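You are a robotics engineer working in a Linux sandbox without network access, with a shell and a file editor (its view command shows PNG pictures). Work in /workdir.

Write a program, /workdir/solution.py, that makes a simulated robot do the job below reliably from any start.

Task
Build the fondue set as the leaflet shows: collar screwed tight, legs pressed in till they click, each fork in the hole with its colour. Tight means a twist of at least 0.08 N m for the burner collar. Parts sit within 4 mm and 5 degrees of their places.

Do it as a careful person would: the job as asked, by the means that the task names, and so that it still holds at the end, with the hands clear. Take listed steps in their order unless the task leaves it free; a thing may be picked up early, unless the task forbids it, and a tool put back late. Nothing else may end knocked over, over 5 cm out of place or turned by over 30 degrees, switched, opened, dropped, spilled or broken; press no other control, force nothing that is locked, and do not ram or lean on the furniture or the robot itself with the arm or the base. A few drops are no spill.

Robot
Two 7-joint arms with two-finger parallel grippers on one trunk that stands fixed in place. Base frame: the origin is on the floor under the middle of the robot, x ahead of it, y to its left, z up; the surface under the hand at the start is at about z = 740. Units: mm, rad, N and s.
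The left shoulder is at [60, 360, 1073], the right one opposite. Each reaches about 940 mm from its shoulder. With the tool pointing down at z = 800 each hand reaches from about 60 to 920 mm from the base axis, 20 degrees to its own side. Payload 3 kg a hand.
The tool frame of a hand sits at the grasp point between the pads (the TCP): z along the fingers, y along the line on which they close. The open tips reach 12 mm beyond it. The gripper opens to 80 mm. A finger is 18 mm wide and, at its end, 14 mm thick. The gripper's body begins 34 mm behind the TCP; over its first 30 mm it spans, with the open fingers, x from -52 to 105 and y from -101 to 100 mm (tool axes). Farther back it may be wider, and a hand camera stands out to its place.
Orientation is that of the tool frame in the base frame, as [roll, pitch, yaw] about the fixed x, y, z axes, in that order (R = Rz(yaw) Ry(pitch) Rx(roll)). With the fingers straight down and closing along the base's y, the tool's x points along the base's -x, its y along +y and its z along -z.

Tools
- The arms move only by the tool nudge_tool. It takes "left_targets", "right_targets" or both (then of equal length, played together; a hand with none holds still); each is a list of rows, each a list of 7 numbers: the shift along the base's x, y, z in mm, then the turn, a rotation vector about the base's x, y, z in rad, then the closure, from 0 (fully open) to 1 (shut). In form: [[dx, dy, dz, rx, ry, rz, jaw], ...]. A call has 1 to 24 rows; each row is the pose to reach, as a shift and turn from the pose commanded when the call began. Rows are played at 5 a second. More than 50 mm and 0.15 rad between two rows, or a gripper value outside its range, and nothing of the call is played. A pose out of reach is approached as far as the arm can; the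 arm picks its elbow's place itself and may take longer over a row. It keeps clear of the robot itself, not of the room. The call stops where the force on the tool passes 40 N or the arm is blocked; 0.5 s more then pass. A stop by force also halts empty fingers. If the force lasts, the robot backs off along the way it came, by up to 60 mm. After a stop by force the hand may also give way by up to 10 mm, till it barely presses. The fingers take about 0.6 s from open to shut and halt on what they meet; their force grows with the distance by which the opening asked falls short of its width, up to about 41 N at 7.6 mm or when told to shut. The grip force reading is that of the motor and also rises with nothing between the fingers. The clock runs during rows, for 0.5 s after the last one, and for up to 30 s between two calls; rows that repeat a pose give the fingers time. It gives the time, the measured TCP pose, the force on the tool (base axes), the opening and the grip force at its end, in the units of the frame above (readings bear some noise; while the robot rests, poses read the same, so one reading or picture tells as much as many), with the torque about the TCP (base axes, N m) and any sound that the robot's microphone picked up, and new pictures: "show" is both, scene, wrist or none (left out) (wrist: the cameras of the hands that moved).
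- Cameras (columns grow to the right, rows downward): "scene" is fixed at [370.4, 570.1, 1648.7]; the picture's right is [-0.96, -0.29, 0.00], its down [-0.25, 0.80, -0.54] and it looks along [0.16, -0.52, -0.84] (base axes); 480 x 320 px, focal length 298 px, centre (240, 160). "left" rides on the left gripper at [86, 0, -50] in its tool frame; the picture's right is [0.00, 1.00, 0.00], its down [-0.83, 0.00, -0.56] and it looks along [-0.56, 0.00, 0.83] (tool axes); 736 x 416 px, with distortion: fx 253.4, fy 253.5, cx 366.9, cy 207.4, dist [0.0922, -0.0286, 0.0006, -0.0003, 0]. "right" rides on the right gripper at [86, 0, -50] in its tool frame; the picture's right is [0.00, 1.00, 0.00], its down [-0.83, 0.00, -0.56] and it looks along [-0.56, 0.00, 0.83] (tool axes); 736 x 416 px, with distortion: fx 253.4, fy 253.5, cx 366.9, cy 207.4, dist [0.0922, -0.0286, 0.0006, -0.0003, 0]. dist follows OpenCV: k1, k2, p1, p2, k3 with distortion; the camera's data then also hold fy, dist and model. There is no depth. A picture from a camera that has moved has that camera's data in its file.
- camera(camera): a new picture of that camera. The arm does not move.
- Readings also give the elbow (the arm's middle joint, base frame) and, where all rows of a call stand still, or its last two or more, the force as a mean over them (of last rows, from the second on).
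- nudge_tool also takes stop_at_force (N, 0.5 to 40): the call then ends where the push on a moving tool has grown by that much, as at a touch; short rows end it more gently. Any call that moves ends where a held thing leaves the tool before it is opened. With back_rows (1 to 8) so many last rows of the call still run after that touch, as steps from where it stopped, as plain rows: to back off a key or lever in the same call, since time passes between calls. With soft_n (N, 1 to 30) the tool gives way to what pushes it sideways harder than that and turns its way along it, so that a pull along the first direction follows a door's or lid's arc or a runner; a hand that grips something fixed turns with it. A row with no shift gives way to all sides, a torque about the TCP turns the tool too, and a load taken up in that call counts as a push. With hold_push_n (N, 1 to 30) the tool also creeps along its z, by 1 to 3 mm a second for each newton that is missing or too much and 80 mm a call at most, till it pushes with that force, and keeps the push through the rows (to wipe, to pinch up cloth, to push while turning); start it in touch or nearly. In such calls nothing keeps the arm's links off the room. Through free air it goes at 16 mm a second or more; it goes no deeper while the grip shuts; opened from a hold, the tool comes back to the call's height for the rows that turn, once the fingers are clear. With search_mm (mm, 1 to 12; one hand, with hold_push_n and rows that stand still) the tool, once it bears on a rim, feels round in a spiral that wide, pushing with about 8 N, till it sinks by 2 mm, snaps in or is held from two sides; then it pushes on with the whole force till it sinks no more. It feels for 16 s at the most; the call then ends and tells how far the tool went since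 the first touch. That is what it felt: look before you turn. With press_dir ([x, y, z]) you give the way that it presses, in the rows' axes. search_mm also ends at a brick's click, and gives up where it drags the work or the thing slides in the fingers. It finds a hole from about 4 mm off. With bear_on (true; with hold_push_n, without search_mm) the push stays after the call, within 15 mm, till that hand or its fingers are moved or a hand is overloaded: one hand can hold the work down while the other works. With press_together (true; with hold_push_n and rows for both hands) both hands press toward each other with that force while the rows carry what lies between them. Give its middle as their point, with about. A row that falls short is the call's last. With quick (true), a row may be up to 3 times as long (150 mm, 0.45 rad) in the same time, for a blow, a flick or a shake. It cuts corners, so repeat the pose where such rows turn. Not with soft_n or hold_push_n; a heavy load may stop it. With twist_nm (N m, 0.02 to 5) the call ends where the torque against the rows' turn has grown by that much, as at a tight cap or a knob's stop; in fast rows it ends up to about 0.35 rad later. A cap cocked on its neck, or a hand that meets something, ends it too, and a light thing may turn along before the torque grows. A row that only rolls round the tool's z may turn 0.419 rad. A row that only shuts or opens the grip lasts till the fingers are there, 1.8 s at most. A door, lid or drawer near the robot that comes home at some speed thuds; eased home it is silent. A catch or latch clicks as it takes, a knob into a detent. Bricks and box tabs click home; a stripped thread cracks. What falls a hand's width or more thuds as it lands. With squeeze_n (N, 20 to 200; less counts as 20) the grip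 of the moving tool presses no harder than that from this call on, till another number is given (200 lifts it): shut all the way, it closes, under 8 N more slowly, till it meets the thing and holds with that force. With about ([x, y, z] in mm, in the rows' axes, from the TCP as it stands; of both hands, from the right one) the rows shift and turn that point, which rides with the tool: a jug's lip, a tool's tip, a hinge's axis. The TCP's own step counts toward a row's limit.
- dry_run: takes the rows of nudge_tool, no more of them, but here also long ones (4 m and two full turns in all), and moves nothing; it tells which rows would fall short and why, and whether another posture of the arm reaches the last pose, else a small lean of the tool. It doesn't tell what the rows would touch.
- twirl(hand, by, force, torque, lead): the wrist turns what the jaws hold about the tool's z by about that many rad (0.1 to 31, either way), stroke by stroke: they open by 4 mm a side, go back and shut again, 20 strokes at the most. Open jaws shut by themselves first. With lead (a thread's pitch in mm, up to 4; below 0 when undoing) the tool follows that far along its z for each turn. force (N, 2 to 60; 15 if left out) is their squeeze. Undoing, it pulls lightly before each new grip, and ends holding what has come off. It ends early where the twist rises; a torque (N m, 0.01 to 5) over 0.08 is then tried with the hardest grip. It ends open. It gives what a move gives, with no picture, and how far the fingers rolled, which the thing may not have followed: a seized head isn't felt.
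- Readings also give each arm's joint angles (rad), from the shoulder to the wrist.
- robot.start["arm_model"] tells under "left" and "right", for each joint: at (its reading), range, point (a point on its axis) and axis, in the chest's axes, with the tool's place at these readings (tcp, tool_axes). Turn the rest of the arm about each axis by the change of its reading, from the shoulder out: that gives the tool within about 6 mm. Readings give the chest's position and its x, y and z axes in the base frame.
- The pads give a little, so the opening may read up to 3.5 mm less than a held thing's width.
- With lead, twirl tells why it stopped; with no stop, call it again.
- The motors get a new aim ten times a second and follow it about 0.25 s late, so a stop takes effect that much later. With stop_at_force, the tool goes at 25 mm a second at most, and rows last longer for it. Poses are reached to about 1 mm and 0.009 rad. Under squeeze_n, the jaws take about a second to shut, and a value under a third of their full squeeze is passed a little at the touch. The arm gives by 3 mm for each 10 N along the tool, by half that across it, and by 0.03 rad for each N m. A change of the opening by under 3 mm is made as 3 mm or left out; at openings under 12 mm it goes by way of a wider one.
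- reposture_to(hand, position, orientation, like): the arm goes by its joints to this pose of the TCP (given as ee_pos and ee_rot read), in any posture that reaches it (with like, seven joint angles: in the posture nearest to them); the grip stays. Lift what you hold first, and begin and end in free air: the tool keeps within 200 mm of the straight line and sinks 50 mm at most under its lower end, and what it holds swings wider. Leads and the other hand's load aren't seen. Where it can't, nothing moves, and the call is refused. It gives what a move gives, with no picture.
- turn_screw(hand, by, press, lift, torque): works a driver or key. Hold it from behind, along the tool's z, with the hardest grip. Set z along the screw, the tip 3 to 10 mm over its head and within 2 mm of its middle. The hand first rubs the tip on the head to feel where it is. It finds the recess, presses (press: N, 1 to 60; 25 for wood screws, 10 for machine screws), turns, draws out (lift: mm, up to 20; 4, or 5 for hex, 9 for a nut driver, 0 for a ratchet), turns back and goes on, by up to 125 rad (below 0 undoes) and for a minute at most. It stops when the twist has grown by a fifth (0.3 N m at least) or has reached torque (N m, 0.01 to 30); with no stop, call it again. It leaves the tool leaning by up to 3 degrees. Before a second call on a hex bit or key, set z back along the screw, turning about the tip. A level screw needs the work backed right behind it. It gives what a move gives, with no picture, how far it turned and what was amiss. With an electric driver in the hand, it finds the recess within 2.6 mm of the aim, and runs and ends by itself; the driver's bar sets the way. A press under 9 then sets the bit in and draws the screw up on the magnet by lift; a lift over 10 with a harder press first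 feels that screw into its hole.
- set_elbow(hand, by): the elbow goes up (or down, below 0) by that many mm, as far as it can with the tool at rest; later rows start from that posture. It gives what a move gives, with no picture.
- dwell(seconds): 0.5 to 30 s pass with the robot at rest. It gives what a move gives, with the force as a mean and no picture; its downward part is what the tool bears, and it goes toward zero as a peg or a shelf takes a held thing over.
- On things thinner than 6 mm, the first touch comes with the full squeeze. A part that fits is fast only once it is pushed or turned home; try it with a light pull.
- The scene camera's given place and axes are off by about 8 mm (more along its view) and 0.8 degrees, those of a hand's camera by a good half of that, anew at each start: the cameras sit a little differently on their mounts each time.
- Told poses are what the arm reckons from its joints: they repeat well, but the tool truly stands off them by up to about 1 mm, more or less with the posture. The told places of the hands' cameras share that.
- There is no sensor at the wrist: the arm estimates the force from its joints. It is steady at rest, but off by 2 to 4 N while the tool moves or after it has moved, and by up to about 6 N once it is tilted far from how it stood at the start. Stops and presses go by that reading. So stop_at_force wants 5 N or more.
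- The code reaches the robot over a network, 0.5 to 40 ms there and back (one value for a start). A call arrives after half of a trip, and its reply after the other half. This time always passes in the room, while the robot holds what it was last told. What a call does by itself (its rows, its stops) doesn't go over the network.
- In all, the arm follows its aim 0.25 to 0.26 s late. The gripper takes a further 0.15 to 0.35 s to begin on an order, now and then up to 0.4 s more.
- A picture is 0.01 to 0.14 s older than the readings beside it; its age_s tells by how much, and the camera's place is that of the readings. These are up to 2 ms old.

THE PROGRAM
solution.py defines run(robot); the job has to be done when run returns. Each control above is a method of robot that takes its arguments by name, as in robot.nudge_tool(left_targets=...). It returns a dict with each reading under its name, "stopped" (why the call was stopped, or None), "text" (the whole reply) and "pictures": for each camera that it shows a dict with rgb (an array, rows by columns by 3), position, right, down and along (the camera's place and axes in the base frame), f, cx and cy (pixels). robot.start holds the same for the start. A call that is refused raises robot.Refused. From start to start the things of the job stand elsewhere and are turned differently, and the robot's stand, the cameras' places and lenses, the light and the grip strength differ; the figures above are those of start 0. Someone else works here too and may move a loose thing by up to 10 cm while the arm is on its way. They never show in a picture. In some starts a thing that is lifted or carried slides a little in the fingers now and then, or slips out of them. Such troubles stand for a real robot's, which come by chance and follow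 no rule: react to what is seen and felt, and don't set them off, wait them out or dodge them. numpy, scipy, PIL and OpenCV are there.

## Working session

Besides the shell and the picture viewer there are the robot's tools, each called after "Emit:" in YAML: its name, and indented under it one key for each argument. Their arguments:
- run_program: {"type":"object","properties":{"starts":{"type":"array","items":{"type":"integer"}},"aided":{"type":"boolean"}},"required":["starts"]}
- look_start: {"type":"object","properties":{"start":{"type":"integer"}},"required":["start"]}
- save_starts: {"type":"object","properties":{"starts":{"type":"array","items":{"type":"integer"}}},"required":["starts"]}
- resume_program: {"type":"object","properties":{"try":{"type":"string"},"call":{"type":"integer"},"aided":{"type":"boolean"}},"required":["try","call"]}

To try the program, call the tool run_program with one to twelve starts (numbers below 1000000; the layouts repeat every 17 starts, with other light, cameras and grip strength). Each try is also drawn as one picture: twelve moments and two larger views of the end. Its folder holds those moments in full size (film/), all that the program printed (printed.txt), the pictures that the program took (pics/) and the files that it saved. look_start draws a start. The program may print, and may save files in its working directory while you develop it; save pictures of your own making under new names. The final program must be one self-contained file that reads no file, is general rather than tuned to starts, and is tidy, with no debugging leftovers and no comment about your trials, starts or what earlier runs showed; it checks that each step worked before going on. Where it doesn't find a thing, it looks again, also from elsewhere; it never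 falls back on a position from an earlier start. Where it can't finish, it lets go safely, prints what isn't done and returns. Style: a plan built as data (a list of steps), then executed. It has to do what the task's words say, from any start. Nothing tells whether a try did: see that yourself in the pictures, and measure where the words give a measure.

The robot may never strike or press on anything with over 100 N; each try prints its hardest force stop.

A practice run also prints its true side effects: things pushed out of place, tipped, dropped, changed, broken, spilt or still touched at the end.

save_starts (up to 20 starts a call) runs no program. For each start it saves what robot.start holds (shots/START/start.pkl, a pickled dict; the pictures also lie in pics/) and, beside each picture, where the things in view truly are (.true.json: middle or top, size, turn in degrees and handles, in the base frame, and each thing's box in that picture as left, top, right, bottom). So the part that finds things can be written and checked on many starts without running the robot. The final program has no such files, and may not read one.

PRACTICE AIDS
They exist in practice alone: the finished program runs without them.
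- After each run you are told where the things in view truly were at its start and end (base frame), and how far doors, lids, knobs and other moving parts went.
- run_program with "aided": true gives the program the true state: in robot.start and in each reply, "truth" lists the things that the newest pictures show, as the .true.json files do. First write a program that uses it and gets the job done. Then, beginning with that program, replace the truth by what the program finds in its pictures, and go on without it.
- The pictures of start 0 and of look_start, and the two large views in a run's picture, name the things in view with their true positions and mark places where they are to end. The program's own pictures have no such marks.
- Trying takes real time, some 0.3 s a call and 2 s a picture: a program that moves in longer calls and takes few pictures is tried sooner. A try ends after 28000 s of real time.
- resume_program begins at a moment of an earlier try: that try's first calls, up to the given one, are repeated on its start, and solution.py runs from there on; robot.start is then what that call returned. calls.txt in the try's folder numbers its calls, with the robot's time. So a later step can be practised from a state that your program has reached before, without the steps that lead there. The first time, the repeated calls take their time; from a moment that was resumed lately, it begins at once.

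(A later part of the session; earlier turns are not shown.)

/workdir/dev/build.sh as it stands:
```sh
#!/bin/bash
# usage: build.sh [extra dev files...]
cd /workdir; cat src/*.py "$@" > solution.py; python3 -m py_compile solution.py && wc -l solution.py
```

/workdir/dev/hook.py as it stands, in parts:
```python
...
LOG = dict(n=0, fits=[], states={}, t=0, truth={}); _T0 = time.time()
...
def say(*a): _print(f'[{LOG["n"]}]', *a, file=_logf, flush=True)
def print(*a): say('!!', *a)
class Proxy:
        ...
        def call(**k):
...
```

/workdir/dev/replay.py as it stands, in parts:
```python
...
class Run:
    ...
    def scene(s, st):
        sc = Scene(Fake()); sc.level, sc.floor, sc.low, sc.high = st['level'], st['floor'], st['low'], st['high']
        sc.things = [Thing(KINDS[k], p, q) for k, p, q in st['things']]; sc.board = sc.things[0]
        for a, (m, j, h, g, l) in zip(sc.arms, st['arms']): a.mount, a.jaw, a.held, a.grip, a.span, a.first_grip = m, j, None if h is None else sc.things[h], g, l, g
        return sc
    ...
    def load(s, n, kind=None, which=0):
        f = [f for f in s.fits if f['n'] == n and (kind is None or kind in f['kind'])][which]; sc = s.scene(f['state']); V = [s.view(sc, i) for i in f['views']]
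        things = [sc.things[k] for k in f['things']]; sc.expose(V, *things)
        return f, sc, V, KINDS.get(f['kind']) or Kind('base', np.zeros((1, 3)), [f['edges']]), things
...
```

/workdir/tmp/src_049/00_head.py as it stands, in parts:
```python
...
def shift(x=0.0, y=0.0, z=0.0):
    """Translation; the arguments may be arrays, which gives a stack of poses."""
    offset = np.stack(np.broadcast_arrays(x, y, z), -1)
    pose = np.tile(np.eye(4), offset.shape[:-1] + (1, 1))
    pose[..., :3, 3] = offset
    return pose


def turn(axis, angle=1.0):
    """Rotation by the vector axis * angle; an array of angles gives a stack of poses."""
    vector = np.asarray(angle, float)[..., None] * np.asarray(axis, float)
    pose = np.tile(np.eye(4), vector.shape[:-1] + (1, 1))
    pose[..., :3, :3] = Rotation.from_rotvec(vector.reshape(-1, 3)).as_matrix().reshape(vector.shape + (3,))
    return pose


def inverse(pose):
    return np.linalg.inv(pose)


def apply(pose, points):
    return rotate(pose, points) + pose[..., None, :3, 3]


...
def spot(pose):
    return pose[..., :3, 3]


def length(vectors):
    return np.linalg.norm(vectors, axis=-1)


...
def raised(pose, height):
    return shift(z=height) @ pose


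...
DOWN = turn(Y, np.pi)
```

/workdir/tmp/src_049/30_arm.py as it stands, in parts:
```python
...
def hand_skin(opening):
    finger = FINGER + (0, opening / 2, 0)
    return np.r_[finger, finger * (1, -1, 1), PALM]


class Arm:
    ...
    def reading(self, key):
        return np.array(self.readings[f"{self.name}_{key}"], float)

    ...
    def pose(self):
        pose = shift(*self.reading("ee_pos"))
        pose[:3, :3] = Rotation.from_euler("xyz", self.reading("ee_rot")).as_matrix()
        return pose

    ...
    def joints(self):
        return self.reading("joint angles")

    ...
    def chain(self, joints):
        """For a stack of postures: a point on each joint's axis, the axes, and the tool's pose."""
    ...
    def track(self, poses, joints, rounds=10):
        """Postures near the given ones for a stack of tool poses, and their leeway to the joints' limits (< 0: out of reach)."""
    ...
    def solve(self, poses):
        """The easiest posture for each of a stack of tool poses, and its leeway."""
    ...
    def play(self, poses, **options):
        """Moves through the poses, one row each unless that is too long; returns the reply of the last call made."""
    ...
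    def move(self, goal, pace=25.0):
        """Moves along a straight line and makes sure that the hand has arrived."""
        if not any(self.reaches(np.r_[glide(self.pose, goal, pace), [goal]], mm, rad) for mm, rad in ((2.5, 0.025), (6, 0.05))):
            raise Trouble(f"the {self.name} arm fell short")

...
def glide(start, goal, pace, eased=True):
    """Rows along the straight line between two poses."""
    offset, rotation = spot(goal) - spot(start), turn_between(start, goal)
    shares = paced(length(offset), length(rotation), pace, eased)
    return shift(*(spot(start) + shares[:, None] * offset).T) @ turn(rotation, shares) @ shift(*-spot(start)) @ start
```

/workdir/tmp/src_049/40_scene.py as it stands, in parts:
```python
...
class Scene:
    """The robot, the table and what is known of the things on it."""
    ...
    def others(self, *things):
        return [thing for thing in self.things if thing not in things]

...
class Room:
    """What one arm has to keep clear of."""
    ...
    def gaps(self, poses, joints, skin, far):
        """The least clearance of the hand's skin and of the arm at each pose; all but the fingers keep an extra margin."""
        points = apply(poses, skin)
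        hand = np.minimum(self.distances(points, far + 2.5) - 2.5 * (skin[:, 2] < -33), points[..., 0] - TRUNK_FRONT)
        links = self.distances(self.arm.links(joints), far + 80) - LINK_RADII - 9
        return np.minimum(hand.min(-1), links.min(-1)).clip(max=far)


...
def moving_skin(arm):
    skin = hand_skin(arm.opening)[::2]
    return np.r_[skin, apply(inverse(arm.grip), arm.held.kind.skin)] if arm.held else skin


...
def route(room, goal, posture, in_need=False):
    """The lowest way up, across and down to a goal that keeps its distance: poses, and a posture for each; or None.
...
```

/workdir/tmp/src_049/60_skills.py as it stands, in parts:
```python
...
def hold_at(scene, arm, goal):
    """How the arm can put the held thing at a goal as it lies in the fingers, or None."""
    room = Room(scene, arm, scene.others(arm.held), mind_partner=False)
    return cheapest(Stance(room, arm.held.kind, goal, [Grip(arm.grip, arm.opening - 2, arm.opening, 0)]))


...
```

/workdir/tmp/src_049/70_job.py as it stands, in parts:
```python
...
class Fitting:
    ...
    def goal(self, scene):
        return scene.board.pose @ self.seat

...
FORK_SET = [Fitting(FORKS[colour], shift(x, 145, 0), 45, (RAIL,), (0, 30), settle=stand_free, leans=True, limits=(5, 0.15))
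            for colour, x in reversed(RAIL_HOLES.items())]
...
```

```bash
cd /workdir/dev; cat > t96.py <<'E'
from replay import *
R = Run('049_start214'); rd = R.log['reads']; print(list(R.log['states']))
sc = R.scene(R.log['states']['r690'][1]); arm = sc.arms[0]
f = FORK_SET[3]; print(f.kind.name)
for n in (676, 678, 679, 680, 684, 685, 687, 690, 698):
    arm.readings.update(rd[n]); arm.held.pose = arm.pose @ inverse(arm.grip)
    hold = hold_at(sc, arm, f.goal(sc)); goal = raised(hold.pose @ arm.grip, f.entry + 45)
    room = Room(sc, arm, sc.others(arm.held))
    way = route(room, goal, hold.posture) or route(room, goal, hold.posture, True)
    print(n, 'now', arm.joints, 'elbow', rd[n]['left_elbow'], 'goal', spot(goal).round(), hold.posture.round(2), 'gap now', room.gaps(arm.pose[None], arm.joints[None], moving_skin(arm), 200)[0].round())
    poses, postures = way
    for k in range(0, len(poses), 5 if n in (676, 690) else 100): print('   ', k, spot(poses[k]).round(), poses[k][:3, 2].round(2), postures[k].round(2), arm.chain(postures[k][None])[0][0, 3].round())
    for name, q in (('tracked goal posture', arm.track(arm.pose[None], hold.posture[None], 20)), ('solve', arm.solve(arm.pose[None]))):
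        w = np.linspace(arm.joints, q[0][0], 15); T = arm.chain(w)[2]; pts = apply(T, moving_skin(arm))
        print('   ', name, q[0][0].round(2), q[1].round(2), 'swing', length(pts - pts[0]).max().round(), 'gap', room.gaps(T, w, moving_skin(arm), 100).min().round())
E
python3 t96.py
```

```text
[0, 1, 2, 3, 4, 5, 6, 7, 8, 9, 10, 11, 12, 13, 14, 15, 16, 17, 'r690', 'r698', 'r706', 'r714', 'r722', 'r730', 'r738', 'r746', 'r754', 'r762', 18, 19, 'r770', 'r778', 'r786', 'r794', 'r802', 'r810', 'r818', 'r826', 'r834']
green fork
676 now [-0.61  0.33  0.46  2.59 -1.92  0.07  1.62] elbow [223.1, 430.1, 1347.1] goal [ 535.  189. 1060.] [ 0.41 -0.3  -0.    2.62 -2.31  0.6  -0.6 ] gap now 28.0
    0 [449. 318. 805.] [ 0.28 -0.03 -0.96] [-0.61  0.33  0.46  2.59 -1.92  0.07  1.62] [ 223.  430. 1348.]
    5 [452. 322. 927.] [ 0.28 -0.03 -0.96] [-0.09 -0.12  0.04  2.7  -1.13  0.35  0.93] [ 103.  360. 1397.]
    10 [ 454.  324. 1029.] [ 0.28 -0.03 -0.96] [ 0.42 -0.58 -0.37  2.8  -0.34  0.63  0.24] [ -27.  432. 1379.]
    15 [ 466.  325. 1042.] [ 0.35  0.06 -0.94] [ 0.3  -0.56 -0.22  2.79 -0.39  0.58  0.06] [ -30.  407. 1384.]
    20 [ 481.  321. 1060.] [ 0.45  0.15 -0.88] [ 0.3  -0.55 -0.2   2.77 -0.62  0.55 -0.05] [ -28.  404. 1384.]
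    25 [ 494.  313. 1078.] [ 0.55  0.22 -0.81] [ 0.3  -0.55 -0.17  2.75 -0.84  0.52 -0.16] [ -27.  401. 1385.]
    30 [ 505.  302. 1096.] [ 0.64  0.25 -0.72] [ 0.29 -0.54 -0.14  2.72 -1.06  0.49 -0.28] [ -26.  398. 1386.]
    35 [ 514.  287. 1113.] [ 0.73  0.26 -0.63] [ 0.29 -0.53 -0.11  2.69 -1.28  0.46 -0.39] [ -24.  394. 1387.]
    40 [ 521.  270. 1128.] [ 0.81  0.24 -0.53] [ 0.29 -0.53 -0.08  2.67 -1.5   0.44 -0.51] [ -22.  391. 1388.]
    45 [ 525.  252. 1141.] [ 0.88  0.19 -0.44] [ 0.29 -0.52 -0.06  2.64 -1.71  0.42 -0.63] [ -21.  389. 1388.]
    50 [ 527.  233. 1151.] [ 0.93  0.12 -0.35] [ 0.3  -0.51 -0.04  2.62 -1.93  0.41 -0.75] [ -18.  388. 1389.]
    55 [ 527.  215. 1159.] [ 0.96  0.04 -0.29] [ 0.33 -0.51 -0.03  2.59 -2.12  0.4  -0.88] [ -16.  388. 1389.]
    60 [ 533.  195. 1085.] [ 0.96  0.04 -0.28] [ 0.38 -0.38 -0.01  2.61 -2.24  0.52 -0.72] [  22.  376. 1397.]
    tracked goal posture [-0.46  0.32  0.32  2.57 -1.97  0.02  1.7 ] [0.38] swing 1.0 gap 28.0
    solve [ 0.11  0.27 -0.    2.87  0.01 -0.27  0.02] [0.17] swing 63.0 gap 18.0
678 now [-1.75  0.38  1.58  2.78 -1.32  0.3   0.96] elbow [120.9, 489.1, 1366.9] goal [ 535.  189. 1060.] [ 0.41 -0.3  -0.    2.62 -2.31  0.6  -0.6 ] gap now 104.0
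    0 [450. 321. 883.] [ 0.28 -0.03 -0.96] [-1.75  0.38  1.58  2.78 -1.32  0.3   0.96] [ 121.  489. 1367.]
    tracked goal posture [ 0.24 -0.07 -0.18  2.92 -0.14  0.01  0.12] [0.12] swing 126.0 gap 1.0
    solve [ 0.1  -0.07  0.    2.92 -0.    0.01  0.02] [0.12] swing 120.0 gap 3.0
679 now [-2.12  0.89  2.19  2.75 -0.96  0.93  0.69] elbow [6.0, 579.2, 1309.0] goal [ 535.  189. 1060.] [ 0.41 -0.3  -0.    2.62 -2.31  0.6  -0.6 ] gap now 114.0
    0 [ 450.  321. 1034.] [ 0.28 -0.03 -0.96] [-2.12  0.89  2.19  2.75 -0.96  0.92  0.7 ] [   6.  579. 1309.]
    tracked goal posture [ 0.23 -0.56 -0.14  2.82 -0.13  0.6   0.11] [0.21] swing 388.0 gap -70.0
    solve [ 0.1  -0.56  0.    2.83 -0.    0.59  0.02] [0.21] swing 384.0 gap -65.0
680 now [-2.04  0.95  2.33  2.58 -0.8   1.2   0.5 ] elbow [12.0, 587.1, 1303.1] goal [ 535.  189. 1060.] [ 0.41 -0.3  -0.    2.62 -2.31  0.6  -0.6 ] gap now 132.0
    0 [ 454.  315. 1114.] [ 0.23 -0.01 -0.97] [-2.04  0.95  2.33  2.58 -0.8   1.2   0.5 ] [  12.  586. 1303.]
    tracked goal posture [ 0.22 -0.63 -0.09  2.64 -0.1   0.9  -0.04] [0.4] swing 417.0 gap -40.0
    solve [ 0.12 -0.63 -0.    2.64 -0.03  0.9  -0.1 ] [0.4] swing 415.0 gap -37.0
684 now [-1.61  0.68  2.4   2.23 -1.12  1.65 -1.  ] elbow [109.0, 511.8, 1358.1] goal [ 535.  189. 1060.] [ 0.41 -0.3  -0.    2.62 -2.31  0.6  -0.6 ] gap now 117.0
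    0 [ 500.  245. 1216.] [ 0.42  0.49 -0.76] [-1.61  0.68  2.4   2.23 -1.12  1.65 -1.  ] [ 109.  512. 1358.]
    tracked goal posture [ 0.46 -0.46  0.04  2.29 -0.72  1.23 -1.27] [0.75] swing 284.0 gap 40.0
    solve [ 0.49 -0.46  0.01  2.29 -0.73  1.24 -1.26] [0.75] swing 285.0 gap 39.0
685 now [-1.32  0.89  2.29  2.21 -1.28  1.89 -0.92] elbow [173.0, 548.2, 1315.0] goal [ 535.  189. 1060.] [ 0.41 -0.3  -0.    2.62 -2.31  0.6  -0.6 ] gap now 117.0
    0 [ 499.  245. 1216.] [ 0.42  0.5  -0.76] [-1.32  0.88  2.29  2.21 -1.28  1.89 -0.92] [ 173.  548. 1315.]
    tracked goal posture [ 0.46 -0.46  0.04  2.29 -0.72  1.23 -1.27] [0.75] swing 318.0 gap 34.0
    solve [ 0.49 -0.46  0.01  2.29 -0.73  1.24 -1.26] [0.75] swing 320.0 gap 34.0
687 now [-1.34  0.89  2.3   2.41 -1.65  1.77 -1.44] elbow [167.9, 550.9, 1315.0] goal [ 535.  189. 1060.] [ 0.41 -0.3  -0.    2.62 -2.31  0.6  -0.6 ] gap now 95.0
    0 [ 516.  217. 1215.] [ 0.73  0.49 -0.48] [-1.34  0.89  2.3   2.41 -1.65  1.77 -1.44] [ 168.  551. 1315.]
    tracked goal posture [ 0.48 -0.49  0.07  2.44 -1.16  1.01 -1.54] [0.6] swing 317.0 gap -1.0
    solve [ 0.53 -0.49  0.03  2.43 -1.18  1.03 -1.54] [0.6] swing 319.0 gap -1.0
690 now [-1.41  1.01  2.26  2.55 -1.96  1.5  -1.79] elbow [162.1, 586.9, 1285.0] goal [ 535.  189. 1060.] [ 0.41 -0.3  -0.    2.62 -2.31  0.6  -0.6 ] gap now 86.0
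    0 [ 531.  194. 1215.] [ 0.91  0.24 -0.34] [-1.4   1.01  2.26  2.55 -1.96  1.5  -1.79] [ 162.  586. 1285.]
    5 [ 531.  193. 1215.] [ 0.89  0.19 -0.41] [-1.4   1.06  2.26  2.53 -1.9   1.47 -1.94] [ 165.  595. 1275.]
    10 [ 532.  192. 1215.] [ 0.83  0.16 -0.54] [-1.44  1.    2.28  2.46 -1.7   1.38 -2.22] [ 153.  587. 1288.]
    15 [ 532.  192. 1215.] [ 0.79  0.21 -0.57] [-1.48  0.9   2.3   2.42 -1.6   1.37 -2.34] [ 141.  567. 1312.]
    20 [ 533.  191. 1215.] [ 0.8   0.27 -0.53] [ 0.02 -0.54  0.37  2.48 -0.92  0.54 -2.54] [ -36.  332. 1384.]
    25 [ 534.  190. 1215.] [ 0.85  0.27 -0.45] [ 0.08 -0.53  0.31  2.49 -1.15  0.54 -2.23] [ -33.  342. 1386.]
    30 [ 534.  189. 1215.] [ 0.91  0.2  -0.37] [ 0.2  -0.52  0.18  2.51 -1.45  0.49 -1.77] [ -28.  363. 1388.]
    35 [ 535.  189. 1215.] [ 0.96  0.05 -0.29] [ 0.32 -0.52  0.02  2.51 -1.83  0.38 -1.19] [ -20.  385. 1389.]
    40 [ 535.  189. 1137.] [ 0.96  0.04 -0.28] [ 0.36 -0.42  0.01  2.56 -2.05  0.47 -0.91] [   8.  378. 1395.]
    tracked goal posture [ 0.39 -0.52  0.06  2.51 -1.53  0.64 -1.65] [0.52] swing 361.0 gap -1.0
    solve [ 0.38 -0.52  0.06  2.51 -1.53  0.64 -1.65] [0.52] swing 360.0 gap -0.0
698 now [-1.36  0.91  2.27  2.42 -1.73  1.54 -2.42] elbow [166.1, 559.0, 1309.0] goal [ 535.  189. 1060.] [ 0.41 -0.3  -0.    2.62 -2.31  0.6  -0.6 ] gap now 189.0
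    0 [ 535.  189. 1215.] [ 0.82  0.32 -0.48] [-1.36  0.91  2.27  2.42 -1.73  1.54 -2.42] [ 166.  559. 1309.]
    tracked goal posture [ 0.43 -0.47  0.06  2.44 -1.22  0.76 -2.49] [0.6] swing 339.0 gap 17.0
    solve [ 0.47 -0.47  0.03  2.44 -1.24  0.78 -2.48] [0.6] swing 341.0 gap 17.0
```

```bash
cd /workdir/dev; python3 - <<'E'
import pickle, glob, numpy as np
np.set_printoptions(precision=2, suppress=True, linewidth=200)
for d in sorted(glob.glob('../runs/04[4-9]*')):
    try: rd = pickle.load(open(d + '/log.pkl', 'rb'))['reads']
    except Exception as e: continue
    for h in ('left', 'right'):
        ns = [n for n in rd if abs(rd[n][h + '_joint angles'][2]) > 1.25]
        if not ns: continue
        groups = np.split(ns, np.flatnonzero(np.diff(ns) > 4) + 1)
        for g in groups:
            k = max(g, key=lambda n: abs(rd[n][h + '_joint angles'][2]))
            print(d[-12:], h, g[0], g[-1], np.array(rd[k][h + '_joint angles']), np.array(rd[k][h + '_ee_pos']).round(), rd[k][h + '_opening'])
E
```

```text
044_start128 left 751 757 [ 2.03  0.93 -2.17  2.8   1.04  0.94 -0.8 ] [ 433.  429. 1011.] 11.1
049_start213 left 751 757 [ 2.01  0.97 -2.17  2.79  1.04  0.99 -0.81] [ 431.  429. 1017.] 10.6
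049_start214 left 678 859 [-1.61  0.68  2.4   2.23 -1.12  1.65 -1.  ] [ 500.  245. 1216.] 10.8
```

```bash
cd /workdir/dev; python3 - <<'E'
import pickle, glob, numpy as np
np.set_printoptions(precision=2, suppress=True, linewidth=200)
for d in ('049_start213',):
    rd = pickle.load(open(f'../runs/{d}/log.pkl', 'rb'))['reads']; calls = {int(l.split()[0]): l.split()[-1] for l in open(f'../runs/{d}/calls.txt')}
    for n in range(744, 768):
        if n in rd: r = rd[n]; print(n, calls[n], np.array(r['left_ee_pos']), np.array(r['left_ee_rot']), np.array(r['left_joint angles']), r['left_elbow'])
rd = pickle.load(open(f'../runs/049_start214/log.pkl', 'rb'))['reads']
print({k: v for k, v in rd[690].items()})
E
grep -il "allow" ../runs/049_start214/* 2>/dev/null
```

```text
744 nudge_tool [430.  434.1 790. ] [ 3.14  0.28 -3.03] [ 0.6   0.36 -0.54  2.61  2.01  0.13 -1.77] [230.0, 296.0, 1344.8]
746 nudge_tool [428.7 433.1 764.4] [ 3.14  0.28 -3.03] [ 0.63  0.46 -0.56  2.57  2.14  0.2  -1.87] [250.8, 275.9, 1324.0]
748 nudge_tool [428.6 433.3 764.4] [ 3.14  0.28 -3.03] [ 0.63  0.46 -0.56  2.57  2.14  0.2  -1.87] [250.8, 275.9, 1324.0]
749 nudge_tool [428.6 433.5 799.4] [ 3.14  0.28 -3.03] [ 0.59  0.31 -0.53  2.63  1.96  0.1  -1.73] [219.9, 302.1, 1352.0]
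751 nudge_tool [431.6 429.2 882.6] [-3.14  0.28 -3.03] [ 1.75  0.63 -1.66  2.81  1.47  0.56 -1.08] [107.9, 167.0, 1332.1]
752 nudge_tool [ 431.2  429.  1017.4] [-3.14  0.28 -3.03] [ 2.01  0.97 -2.17  2.79  1.04  0.99 -0.81] [22.0, 118.0, 1289.2]
753 nudge_tool [ 441.3  394.1 1032.2] [ 2.98 -0.24  3.11] [ 1.82  0.92 -1.98  2.45  0.58  1.38 -0.65] [77.2, 117.9, 1292.1]
754 nudge_tool [ 453.1  341.5 1052.9] [ 3.14 -0.77  2.52] [ 1.67  0.75 -1.67  2.13  0.18  1.7  -0.92] [119.9, 144.2, 1310.8]
755 nudge_tool [ 461.7  313.2 1064.7] [-2.89 -0.8   1.98] [ 1.75  0.65 -1.62  2.09  0.02  1.69 -1.15] [106.9, 160.0, 1327.2]
756 reposture_to [ 461.6  312.8 1064.5] [-2.89 -0.8   1.98] [ 1.6   0.12 -1.31  2.08 -0.31  1.76 -0.76] [138.3, 300.1, 1384.0]
757 nudge_tool [ 465.7  294.7 1072. ] [-2.81 -0.75  1.68] [ 1.65 -0.02 -1.26  2.1  -0.45  1.75 -0.84] [136.8, 335.9, 1389.0]
758 reposture_to [ 465.9  295.  1072.1] [-2.81 -0.75  1.68] [ 1.52 -0.02 -1.13  2.1  -0.44  1.75 -0.85] [136.0, 333.9, 1390.1]
759 nudge_tool [ 478.9  241.4 1093.3] [-3.   -0.63  1.05] [ 1.54 -0.46 -0.89  2.32 -0.91  1.55 -1.06] [120.9, 455.0, 1378.8]
760 reposture_to [ 479.   241.3 1093. ] [-3.01 -0.63  1.06] [ 0.8  -0.29 -0.25  2.35 -0.71  1.34 -1.22] [65.9, 383.2, 1399.1]
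761 nudge_tool [ 490.   195.7 1112.6] [ 2.98 -0.85  0.63] [ 0.78 -0.49 -0.23  2.61 -1.2   0.84 -1.27] [16.9, 429.1, 1389.2]
762 nudge_tool [ 498.9  166.1 1124.5] [ 2.94 -1.16  0.31] [ 0.71 -0.5  -0.2   2.65 -1.81  0.63 -1.02] [11.0, 424.1, 1389.0]
763 nudge_tool [502.1 154.7 994.1] [ 3.13 -1.29  0.02] [ 0.75 -0.17 -0.19  2.71 -2.35  0.83 -0.45] [90.0, 353.0, 1397.9]
765 nudge_tool [502.2 154.8 994. ] [ 3.13 -1.29  0.02] [ 0.75 -0.17 -0.19  2.71 -2.35  0.83 -0.45] [90.0, 353.0, 1397.9]
766 nudge_tool [501.8 154.7 994.3] [ 3.13 -1.29  0.01] [ 0.75 -0.17 -0.19  2.71 -2.35  0.83 -0.45] [90.0, 353.0, 1397.9]
767 nudge_tool [501.4 154.4 994.2] [ 3.13 -1.29  0.01] [ 0.75 -0.17 -0.19  2.71 -2.35  0.83 -0.45] [90.0, 353.0, 1397.9]
{'left_ee_pos': [531.0, 193.6, 1214.7], 'left_ee_rot': [-2.389, -1.093, -0.55], 'left_ft_force': [-1.0, 1.2, 1.3], 'left_moment': [0.04, 0.01, -0.11], 'left_opening': 10.8, 'left_gripper_force': 38.1, 'left_joint angles': [-1.405, 1.014, 2.262, 2.548, -1.955, 1.504, -1.791], 'left_elbow': [162.1, 586.9, 1285.0], 'right_ee_pos': [370.3, -505.0, 1099.2], 'right_ee_rot': [-3.136, -0.002, 3.141], 'right_ft_force': [0.0, -0.4, 0.0], 'right_moment': [0.1, -0.2, 0.02], 'right_opening': 80.0, 'right_gripper_force': 0.1, 'right_joint angles': [-0.419, -0.675, -0.012, 2.623, -0.014, 1.194, -0.424], 'right_elbow': [-62.0, -307.0, 1371.0]}
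../runs/049_start214/log.pkl
../runs/049_start214/solution.py
```

```bash
cd /workdir; cat > dev/x_twist.py <<'E'
def dev_run(robot):
    import glob
    sc = Scene(robot); arm, other = sc.arms
    other.move(shift(370, -505, 1100) @ DOWN, 40)
    def P(r):
        p = shift(*r['left_ee_pos']); p[:3, :3] = Rotation.from_euler('xyz', r['left_ee_rot']).as_matrix(); return p
    def show(tag): say(tag, spot(arm.pose).round(), arm.pose[:3, 2], arm.joints, arm.reading('elbow').round(), 't', LOG['t'])
    def rep(pose, q):
        try: arm.call('reposture_to', hand='left', position=spot(pose).tolist(), orientation=Rotation.from_matrix(pose[:3, :3]).as_euler('xyz').tolist(), like=np.array(q).tolist()); return True
        except Refusal as e: return False
    A = pickle.load(open('/workdir/runs/049_start214/log.pkl', 'rb'))['reads']; B = pickle.load(open('/workdir/runs/049_start213/log.pkl', 'rb'))['reads']
    home = shift(560, 330, 1050) @ DOWN
    def stuck(rd, first, ns):
        arm.play(glide(arm.pose, home, 40)); rep(home, arm.solve(home[None])[0][0]); show('home')
        p = raised(P(rd[first]), 10); arm.play(glide(arm.pose, shift(x=60) @ p, 30)); arm.play(glide(arm.pose, p, 30)); rep(p, rd[first]['left_joint angles']); show('pick')
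        for n in ns: arm.play(glide(arm.pose, P(rd[n]), 28))
        show('stuck')
    for rd, first, ns in ((A, 676, (678, 679)), (A, 676, (678, 679, 680, 681, 682, 684, 686, 687, 688, 690)), (B, 749, (751, 752))):
        for mode in 'ABC':
            say('== mode', mode); stuck(rd, first, ns)
            if mode == 'A':
                arm.play(glide(arm.pose, raised(arm.pose, 1240 - spot(arm.pose)[2]), 28)); show('up'); rep(arm.pose, arm.solve(arm.pose[None])[0][0]); show('rep')
            if mode == 'B':
                g = arm.pose.copy(); g[:3, 3] = (660, 330, 1200); arm.play(glide(arm.pose, g, 28)); show('out'); q = arm.solve(arm.pose[None]); say(q)
                pts = apply(arm.chain(np.linspace(arm.joints, q[0][0], 9))[2], hand_skin(10)); say('swing', length(pts - pts[0]).max().round()); rep(arm.pose, q[0][0]); show('rep')
            if mode == 'C':
                g = shift(660, 330, 1200) @ turn(Y, -0.5) @ DOWN; arm.play(glide(arm.pose, g, 28)); show('out'); q = arm.solve(arm.pose[None]); say(q)
                pts = apply(arm.chain(np.linspace(arm.joints, q[0][0], 9))[2], hand_skin(10)); say('swing', length(pts - pts[0]).max().round()); rep(arm.pose, q[0][0]); show('rep')
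    # prevention: rise leaning outward
    for rd, first in ((A, 676), (B, 749)):
        for dx in (50, 100):
            stuck(rd, first, ()); p = arm.pose
            for k in (0.33, 0.66, 1): arm.play(glide(arm.pose, shift(dx * k, 0, 225 * k) @ p, 28)); show(f'lean {dx}')
E
dev/build.sh dev/hook.py dev/x_twist.py
```

```text
2472 solution.py
```

Emit:
run_program:
  starts: [10]
  aided: true

```text
start 10: the program ran to its end; ended at 346 s after 141 calls; force stops 0; side effects: none; picture: runs/050_start10/film.png
truly, at the start (base frame, mm): fondue board middle [557.0, 45.0, 761.0], turned -88.0 degrees; burner bowl middle [476.0, -220.0, 753.0], turned -101.0 degrees; fuel cup middle [398.0, -139.0, 756.0], turned 89.0 degrees; snuffer middle [373.0, 39.0, 753.0], turned -90.0 degrees; pot ring middle [426.0, -382.0, 748.0], turned -7.0 degrees; cheese pot middle [652.0, -411.0, 778.0], turned 87.0 degrees; fork rail middle [775.0, 393.0, 762.0], turned -168.0 degrees; red dipping fork middle [551.0, 378.0, 760.0], turned -95.0 degrees; yellow dipping fork middle [558.0, 480.0, 760.0], turned -95.0 degrees; green dipping fork middle [546.0, 310.0, 760.0], turned -95.0 degrees; blue dipping fork middle [556.0, 446.0, 760.0], turned -95.0 degrees; white dipping fork middle [548.0, 344.0, 760.0], turned -95.0 degrees; purple dipping fork middle [553.0, 412.0, 760.0], turned -95.0 degrees; pickle bowl middle [741.0, 179.0, 761.0], turned 165.0 degrees; pickle bowl middle [594.0, -241.0, 761.0], turned 85.0 degrees; pickle bowl middle [749.0, -90.0, 761.0], turned -106.0 degrees
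truly, at the end (base frame, mm): fondue board middle [557.0, 45.0, 761.0], turned -88.0 degrees; burner bowl middle [476.0, -220.0, 753.0], turned -101.0 degrees; fuel cup middle [398.0, -139.0, 756.0], turned 89.0 degrees; snuffer middle [373.0, 39.0, 753.0], turned -90.0 degrees; pot ring middle [426.0, -382.0, 748.0], turned -7.0 degrees; cheese pot middle [652.0, -411.0, 778.0], turned 87.0 degrees; fork rail middle [775.0, 393.0, 762.0], turned -168.0 degrees; red dipping fork middle [551.0, 378.0, 760.0], turned -95.0 degrees; yellow dipping fork middle [558.0, 480.0, 760.0], turned -95.0 degrees; green dipping fork middle [546.0, 310.0, 760.0], turned -95.0 degrees; blue dipping fork middle [556.0, 446.0, 760.0], turned -95.0 degrees; white dipping fork middle [548.0, 344.0, 760.0], turned -95.0 degrees; purple dipping fork middle [553.0, 412.0, 760.0], turned -95.0 degrees; pickle bowl middle [741.0, 179.0, 761.0], turned 165.0 degrees; pickle bowl middle [594.0, -241.0, 761.0], turned 85.0 degrees; pickle bowl middle [749.0, -90.0, 761.0], turned -106.0 degrees
```

```bash
cd /workdir; grep -v '^\[[0-9]*\]   reposture_to' runs/050*/log.txt | cut -c1-260
```

```text
[1] == mode A
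[3] home [ 560.  330. 1050.] [-0. -0. -1.] [ 0.01 -0.12  0.04  2.26  0.01  1.    0.05] [ 105.  356. 1396.] t 5.8
[6] pick [450. 318. 809.] [ 0.28 -0.03 -0.96] [-0.58  0.29  0.42  2.61 -1.83  0.03  1.55] [ 215.  422. 1354.] t 13.0
[8] stuck [ 450.  320. 1027.] [ 0.28 -0.02 -0.96] [-2.13  0.87  2.21  2.75 -0.94  0.91  0.69] [   4.  573. 1314.] t 17.8
[9] up [ 450.  320. 1240.] [ 0.28 -0.02 -0.96] [-2.06  0.94  2.53  2.32 -0.64  1.41  0.56] [  -0.  572. 1314.] t 20.3
[10] rep [ 450.  320. 1241.] [ 0.28 -0.03 -0.96] [ 0.1  -0.7   0.    2.36  0.    1.2   0.01] [ -79.  373. 1368.] t 25.5
[10] == mode B
[12] home [ 560.  330. 1050.] [-0.  0. -1.] [ 0.06 -0.12 -0.    2.26 -0.    1.    0.07] [ 105.  357. 1396.] t 28.4
[15] pick [450. 318. 809.] [ 0.28 -0.03 -0.96] [-0.58  0.29  0.41  2.61 -1.84  0.03  1.55] [ 215.  421. 1354.] t 36.0
[17] stuck [ 450.  321. 1028.] [ 0.28 -0.02 -0.96] [-2.13  0.88  2.21  2.75 -0.95  0.92  0.69] [   5.  575. 1312.] t 40.7
[18] out [ 660.  330. 1200.] [ 0.28 -0.02 -0.96] [-1.49  0.5   1.79  1.85 -0.59  1.15  0.35] [ 151.  488. 1360.] t 43.6
[18] (array([[ 0.05, -0.05,  0.  ,  1.88,  0.01,  1.02, -0.04]]), array([1.15]))
[18] swing 135.0
[19] rep [ 661.  330. 1200.] [ 0.28 -0.02 -0.96] [ 0.05 -0.05 -0.    1.88  0.01  1.03 -0.04] [ 127.  357. 1393.] t 47.3
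[19] == mode C
[21] home [ 560.  330. 1050.] [ 0. -0. -1.] [ 0.05 -0.12  0.01  2.26  0.    0.99  0.06] [ 105.  357. 1396.] t 50.1
[24] pick [449. 318. 809.] [ 0.28 -0.02 -0.96] [-0.59  0.29  0.43  2.62 -1.83  0.04  1.55] [ 214.  421. 1355.] t 57.5
[26] stuck [ 450.  321. 1028.] [ 0.28 -0.02 -0.96] [-2.13  0.88  2.21  2.75 -0.95  0.92  0.69] [   4.  576. 1312.] t 62.2
[27] out [ 660.  330. 1200.] [ 0.48 -0.   -0.88] [-1.68  0.52  1.93  2.03 -0.75  0.9   0.54] [ 123.  500. 1361.] t 65.2
[27] (array([[ 0.05, -0.14, -0.  ,  2.07, -0.03,  0.72,  0.07]]), array([0.96]))
[27] swing 172.0
[28] rep [ 660.  330. 1200.] [ 0.48 -0.   -0.88] [ 0.03 -0.14  0.03  2.08 -0.03  0.71  0.07] [  96.  357. 1398.] t 69.0
[28] == mode A
[30] home [ 560.  330. 1050.] [-0. -0. -1.] [ 0.03 -0.12  0.03  2.26  0.01  1.    0.05] [ 105.  356. 1396.] t 71.8
[33] pick [450. 318. 809.] [ 0.28 -0.03 -0.96] [-0.59  0.29  0.43  2.62 -1.83  0.04  1.55] [ 214.  421. 1354.] t 79.2
[43] stuck [ 531.  194. 1215.] [ 0.91  0.25 -0.34] [-1.64  0.8   2.38  2.53 -1.83  1.27 -1.72] [ 103.  550. 1335.] t 101.0
[44] up [ 531.  194. 1241.] [ 0.91  0.25 -0.34] [-1.66  0.81  2.42  2.49 -1.78  1.27 -1.78] [  99.  550. 1336.] t 102.1
[45] rep [ 531.  194. 1240.] [ 0.91  0.25 -0.34] [ 0.36 -0.54  0.07  2.48 -1.44  0.64 -1.75] [ -29.  387. 1386.] t 106.9
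[45] == mode B
[47]    l {} [ 546.6  267.4 1136.7] F [0.6 0.3 0.6] op 80.0 | left hand out of reach, approached as far as the arm can: row 2 (row 2: joint 5, 6 at its end (1 is at the shoulder); short by 8.0 mm and 0.122 rad)
[48] home [ 560.  330. 1050.] [ 0. -0. -1.] [ 0.11 -0.12 -0.05  2.26 -0.01  0.99  0.07] [ 106.  359. 1396.] t 116.3
[51] pick [449. 318. 810.] [ 0.28 -0.03 -0.96] [-0.6   0.29  0.44  2.61 -1.86  0.04  1.58] [ 214.  422. 1354.] t 123.7
[61] stuck [ 532.  194. 1215.] [ 0.91  0.24 -0.34] [-1.61  0.83  2.36  2.53 -1.84  1.29 -1.74] [ 110.  555. 1330.] t 145.8
[62] out [ 660.  329. 1200.] [ 0.91  0.24 -0.34] [-1.62  0.86  1.97  2.31 -2.1   0.97 -1.88] [ 125.  583. 1302.] t 148.1
[62] (array([[-0.06, -0.19,  0.05,  2.21, -1.92,  0.25, -1.46]]), array([0.83]))
[62] swing 264.0
[63] rep [ 660.  330. 1200.] [ 0.91  0.24 -0.34] [-0.06 -0.18  0.06  2.2  -1.92  0.25 -1.46] [  83.  357. 1399.] t 152.2
[63] == mode C
[65]    l {} [ 608.7  329.1 1123.2] F [ 2.1 -0.4  0.9] op 80.0 | left hand out of reach, approached as far as the arm can: row 1 (row 1: joint 5, 6 at its end (1 is at the shoulder); short by 4.0 mm and 0.105 rad)
[66] home [ 560.  330. 1050.] [ 0.  0. -1.] [ 0.11 -0.12 -0.05  2.26 -0.01  0.99  0.07] [ 105.  359. 1396.] t 161.1
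[69] pick [449. 318. 809.] [ 0.28 -0.03 -0.96] [-0.58  0.29  0.43  2.62 -1.83  0.04  1.55] [ 214.  421. 1354.] t 168.4
[79] stuck [ 530.  194. 1215.] [ 0.91  0.24 -0.34] [-1.65  0.81  2.39  2.53 -1.82  1.26 -1.72] [ 102.  550. 1335.] t 190.2
[81]    l {} [ 594.9  263.2 1206.6] F [-0.4  0.8  1.9] op 80.0 | left hand out of reach, approached as far as the arm can: row 1 (row 1: joint 7 at its end (1 is at the shoulder); short by 6.0 mm and 0.122 rad)
[81] out [ 595.  263. 1207.] [ 0.82 -0.18 -0.54] [-1.75  0.92  2.07  2.4  -1.61  0.61 -3.65] [  90.  596. 1296.] t 195.9
[81] (array([[ 0.2 , -0.38,  0.05,  2.54,  0.41, -0.03,  1.23]]), array([0.49]))
[81] swing 441.0
[82] rep [ 595.  263. 1207.] [ 0.82 -0.19 -0.54] [ 0.19 -0.38  0.06  2.54  0.45 -0.02  1.19] [  21.  362. 1397.] t 203.4
[82] == mode A
[84] home [ 560.  330. 1050.] [ 0. -0. -1.] [ 0.08 -0.12 -0.02  2.26 -0.    0.99  0.07] [ 105.  358. 1396.] t 208.5
[87] pick [429. 433. 809.] [ 0.28  0.03 -0.96] [ 0.57  0.27 -0.5   2.65  1.89  0.07 -1.67] [ 211.  311. 1359.] t 216.1
[89] stuck [ 431.  429. 1018.] [ 0.27  0.03 -0.96] [ 2.04  0.95 -2.19  2.79  1.02  0.96 -0.79] [  18.  125. 1296.] t 220.8
[90] up [ 431.  429. 1239.] [ 0.27  0.03 -0.96] [ 1.95  1.   -2.54  2.34  0.67  1.47 -0.66] [  19.  130. 1302.] t 223.3
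[91] rep [ 431.  429. 1239.] [ 0.27  0.03 -0.96] [-0.18 -0.74 -0.01  2.39  0.02  1.22 -0.08] [ -90.  333. 1362.] t 229.9
[91] == mode B
[93] home [ 561.  330. 1050.] [ 0. -0. -1.] [ 0.03 -0.11  0.03  2.26  0.    1.    0.06] [ 106.  356. 1396.] t 233.4
[96] pick [429. 433. 809.] [ 0.27  0.04 -0.96] [ 0.58  0.27 -0.5   2.65  1.87  0.07 -1.64] [ 211.  310. 1358.] t 240.9
[98] stuck [ 431.  429. 1018.] [ 0.28  0.03 -0.96] [ 2.04  0.95 -2.19  2.8   1.02  0.96 -0.8 ] [  17.  125. 1296.] t 245.6
[99] out [ 660.  330. 1200.] [ 0.27  0.03 -0.96] [ 1.51  0.68 -1.81  1.83  0.74  1.25 -0.32] [ 151.  181. 1330.] t 248.9
[99] (array([[ 0.06, -0.05, -0.  ,  1.87, -0.06,  1.04,  0.19]]), array([1.16]))
[99] swing 179.0
[100] rep [ 660.  330. 1200.] [ 0.28  0.03 -0.96] [ 0.13 -0.05 -0.06  1.88 -0.06  1.04  0.19] [ 127.  357. 1393.] t 252.6
[100] == mode C
[102] home [ 560.  330. 1050.] [-0.  0. -1.] [ 0.13 -0.11 -0.07  2.26 -0.01  1.    0.07] [ 107.  359. 1396.] t 255.3
[105] pick [429. 433. 809.] [ 0.27  0.03 -0.96] [ 0.57  0.27 -0.5   2.65  1.87  0.07 -1.66] [ 210.  311. 1359.] t 262.6
[107] stuck [ 431.  429. 1017.] [ 0.28  0.03 -0.96] [ 2.04  0.94 -2.19  2.8   1.02  0.96 -0.79] [  17.  126. 1297.] t 267.3
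[108] out [ 660.  330. 1200.] [ 0.48  0.01 -0.88] [ 1.67  0.71 -1.91  2.01  0.9   0.99 -0.52] [ 119.  169. 1331.] t 270.6
[108] (array([[ 0.06, -0.15, -0.  ,  2.07, -0.05,  0.72,  0.08]]), array([0.96]))
[108] swing 215.0
[109] rep [ 660.  330. 1200.] [ 0.47  0.   -0.88] [ 0.1  -0.14 -0.04  2.07 -0.05  0.72  0.09] [  97.  360. 1398.] t 274.7
[111] home [ 560.  330. 1050.] [ 0.  0. -1.] [ 0.1  -0.12 -0.04  2.26 -0.01  0.99  0.07] [ 105.  359. 1397.] t 277.4
[114] pick [450. 318. 809.] [ 0.27 -0.03 -0.96] [-0.58  0.29  0.42  2.62 -1.81  0.04  1.53] [ 214.  421. 1354.] t 284.9
[114] stuck [450. 318. 809.] [ 0.27 -0.03 -0.96] [-0.58  0.29  0.42  2.62 -1.81  0.04  1.53] [ 214.  421. 1354.] t 284.9
[115] lean 50 [465. 318. 883.] [ 0.28 -0.02 -0.96] [-1.71  0.38  1.58  2.75 -1.25  0.32  0.92] [ 125.  487. 1367.] t 287.5
[116] lean 50 [484. 319. 959.] [ 0.27 -0.04 -0.96] [-1.95  0.64  1.92  2.71 -1.06  0.64  0.74] [  71.  544. 1342.] t 289.0
[117] lean 50 [ 499.  318. 1034.] [ 0.27 -0.03 -0.96] [-1.98  0.77  2.09  2.61 -0.92  0.88  0.67] [  51.  563. 1329.] t 290.5
[119] home [ 560.  330. 1050.] [-0. -0. -1.] [ 0.05 -0.11  0.01  2.26  0.    1.    0.06] [ 106.  357. 1396.] t 295.8
[122] pick [450. 318. 810.] [ 0.28 -0.03 -0.96] [-0.59  0.29  0.43  2.62 -1.83  0.04  1.54] [ 214.  422. 1354.] t 303.3
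[122] stuck [450. 318. 810.] [ 0.28 -0.03 -0.96] [-0.59  0.29  0.43  2.62 -1.83  0.04  1.54] [ 214.  422. 1354.] t 303.3
[123] lean 100 [482. 318. 883.] [ 0.28 -0.03 -0.96] [-1.75  0.08  1.72  2.8  -0.54  0.09  0.41] [ 138.  387. 1389.] t 305.3
[124] lean 100 [516. 319. 958.] [ 0.27 -0.03 -0.96] [-1.99  0.36  1.98  2.65 -0.72  0.46  0.51] [  96.  465. 1380.] t 306.9
[125] lean 100 [ 550.  318. 1034.] [ 0.28 -0.03 -0.96] [-1.99  0.47  2.08  2.49 -0.65  0.69  0.46] [  82.  488. 1373.] t 308.4
[127] home [ 560.  330. 1050.] [ 0. -0. -1.] [-0.01 -0.12  0.07  2.26  0.01  0.99  0.05] [ 105.  355. 1396.] t 313.8
[130] pick [429. 433. 810.] [ 0.27  0.03 -0.96] [ 0.57  0.27 -0.5   2.65  1.87  0.07 -1.64] [ 210.  311. 1359.] t 321.2
[130] stuck [429. 433. 810.] [ 0.27  0.03 -0.96] [ 0.57  0.27 -0.5   2.65  1.87  0.07 -1.64] [ 210.  311. 1359.] t 321.2
[131] lean 50 [445. 434. 884.] [ 0.28  0.03 -0.96] [ 1.72  0.44 -1.66  2.79  1.33  0.38 -1.03] [ 122.  221. 1362.] t 323.8
[132] lean 50 [461. 433. 958.] [ 0.27  0.03 -0.96] [ 1.91  0.69 -1.96  2.75  1.11  0.7  -0.84] [  72.  167. 1336.] t 325.4
[133] lean 50 [ 480.  434. 1034.] [ 0.27  0.03 -0.96] [ 1.93  0.82 -2.12  2.64  0.95  0.93 -0.74] [  56.  147. 1321.] t 326.9
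[135] home [ 560.  330. 1050.] [ 0. -0. -1.] [ 0.17 -0.12 -0.11  2.26 -0.01  0.99  0.07] [ 105.  361. 1396.] t 332.3
[138] pick [429. 433. 810.] [ 0.28  0.03 -0.96] [ 0.57  0.27 -0.51  2.65  1.88  0.07 -1.67] [ 210.  311. 1359.] t 340.0
[138] stuck [429. 433. 810.] [ 0.28  0.03 -0.96] [ 0.57  0.27 -0.51  2.65  1.88  0.07 -1.67] [ 210.  311. 1359.] t 340.0
[139] lean 100 [462. 434. 883.] [ 0.27  0.03 -0.96] [ 1.62  0.45 -1.58  2.74  1.31  0.4  -1.02] [ 135.  220. 1358.] t 342.6
[140] lean 100 [495. 433. 959.] [ 0.27  0.03 -0.96] [ 1.79  0.63 -1.86  2.66  1.09  0.67 -0.82] [ 101.  179. 1342.] t 344.1
[141] lean 100 [ 528.  434. 1035.] [ 0.28  0.03 -0.96] [ 1.79  0.72 -1.99  2.51  0.94  0.87 -0.71] [  95.  166. 1333.] t 345.6
[141] END rss=104 t=346 real=289
```

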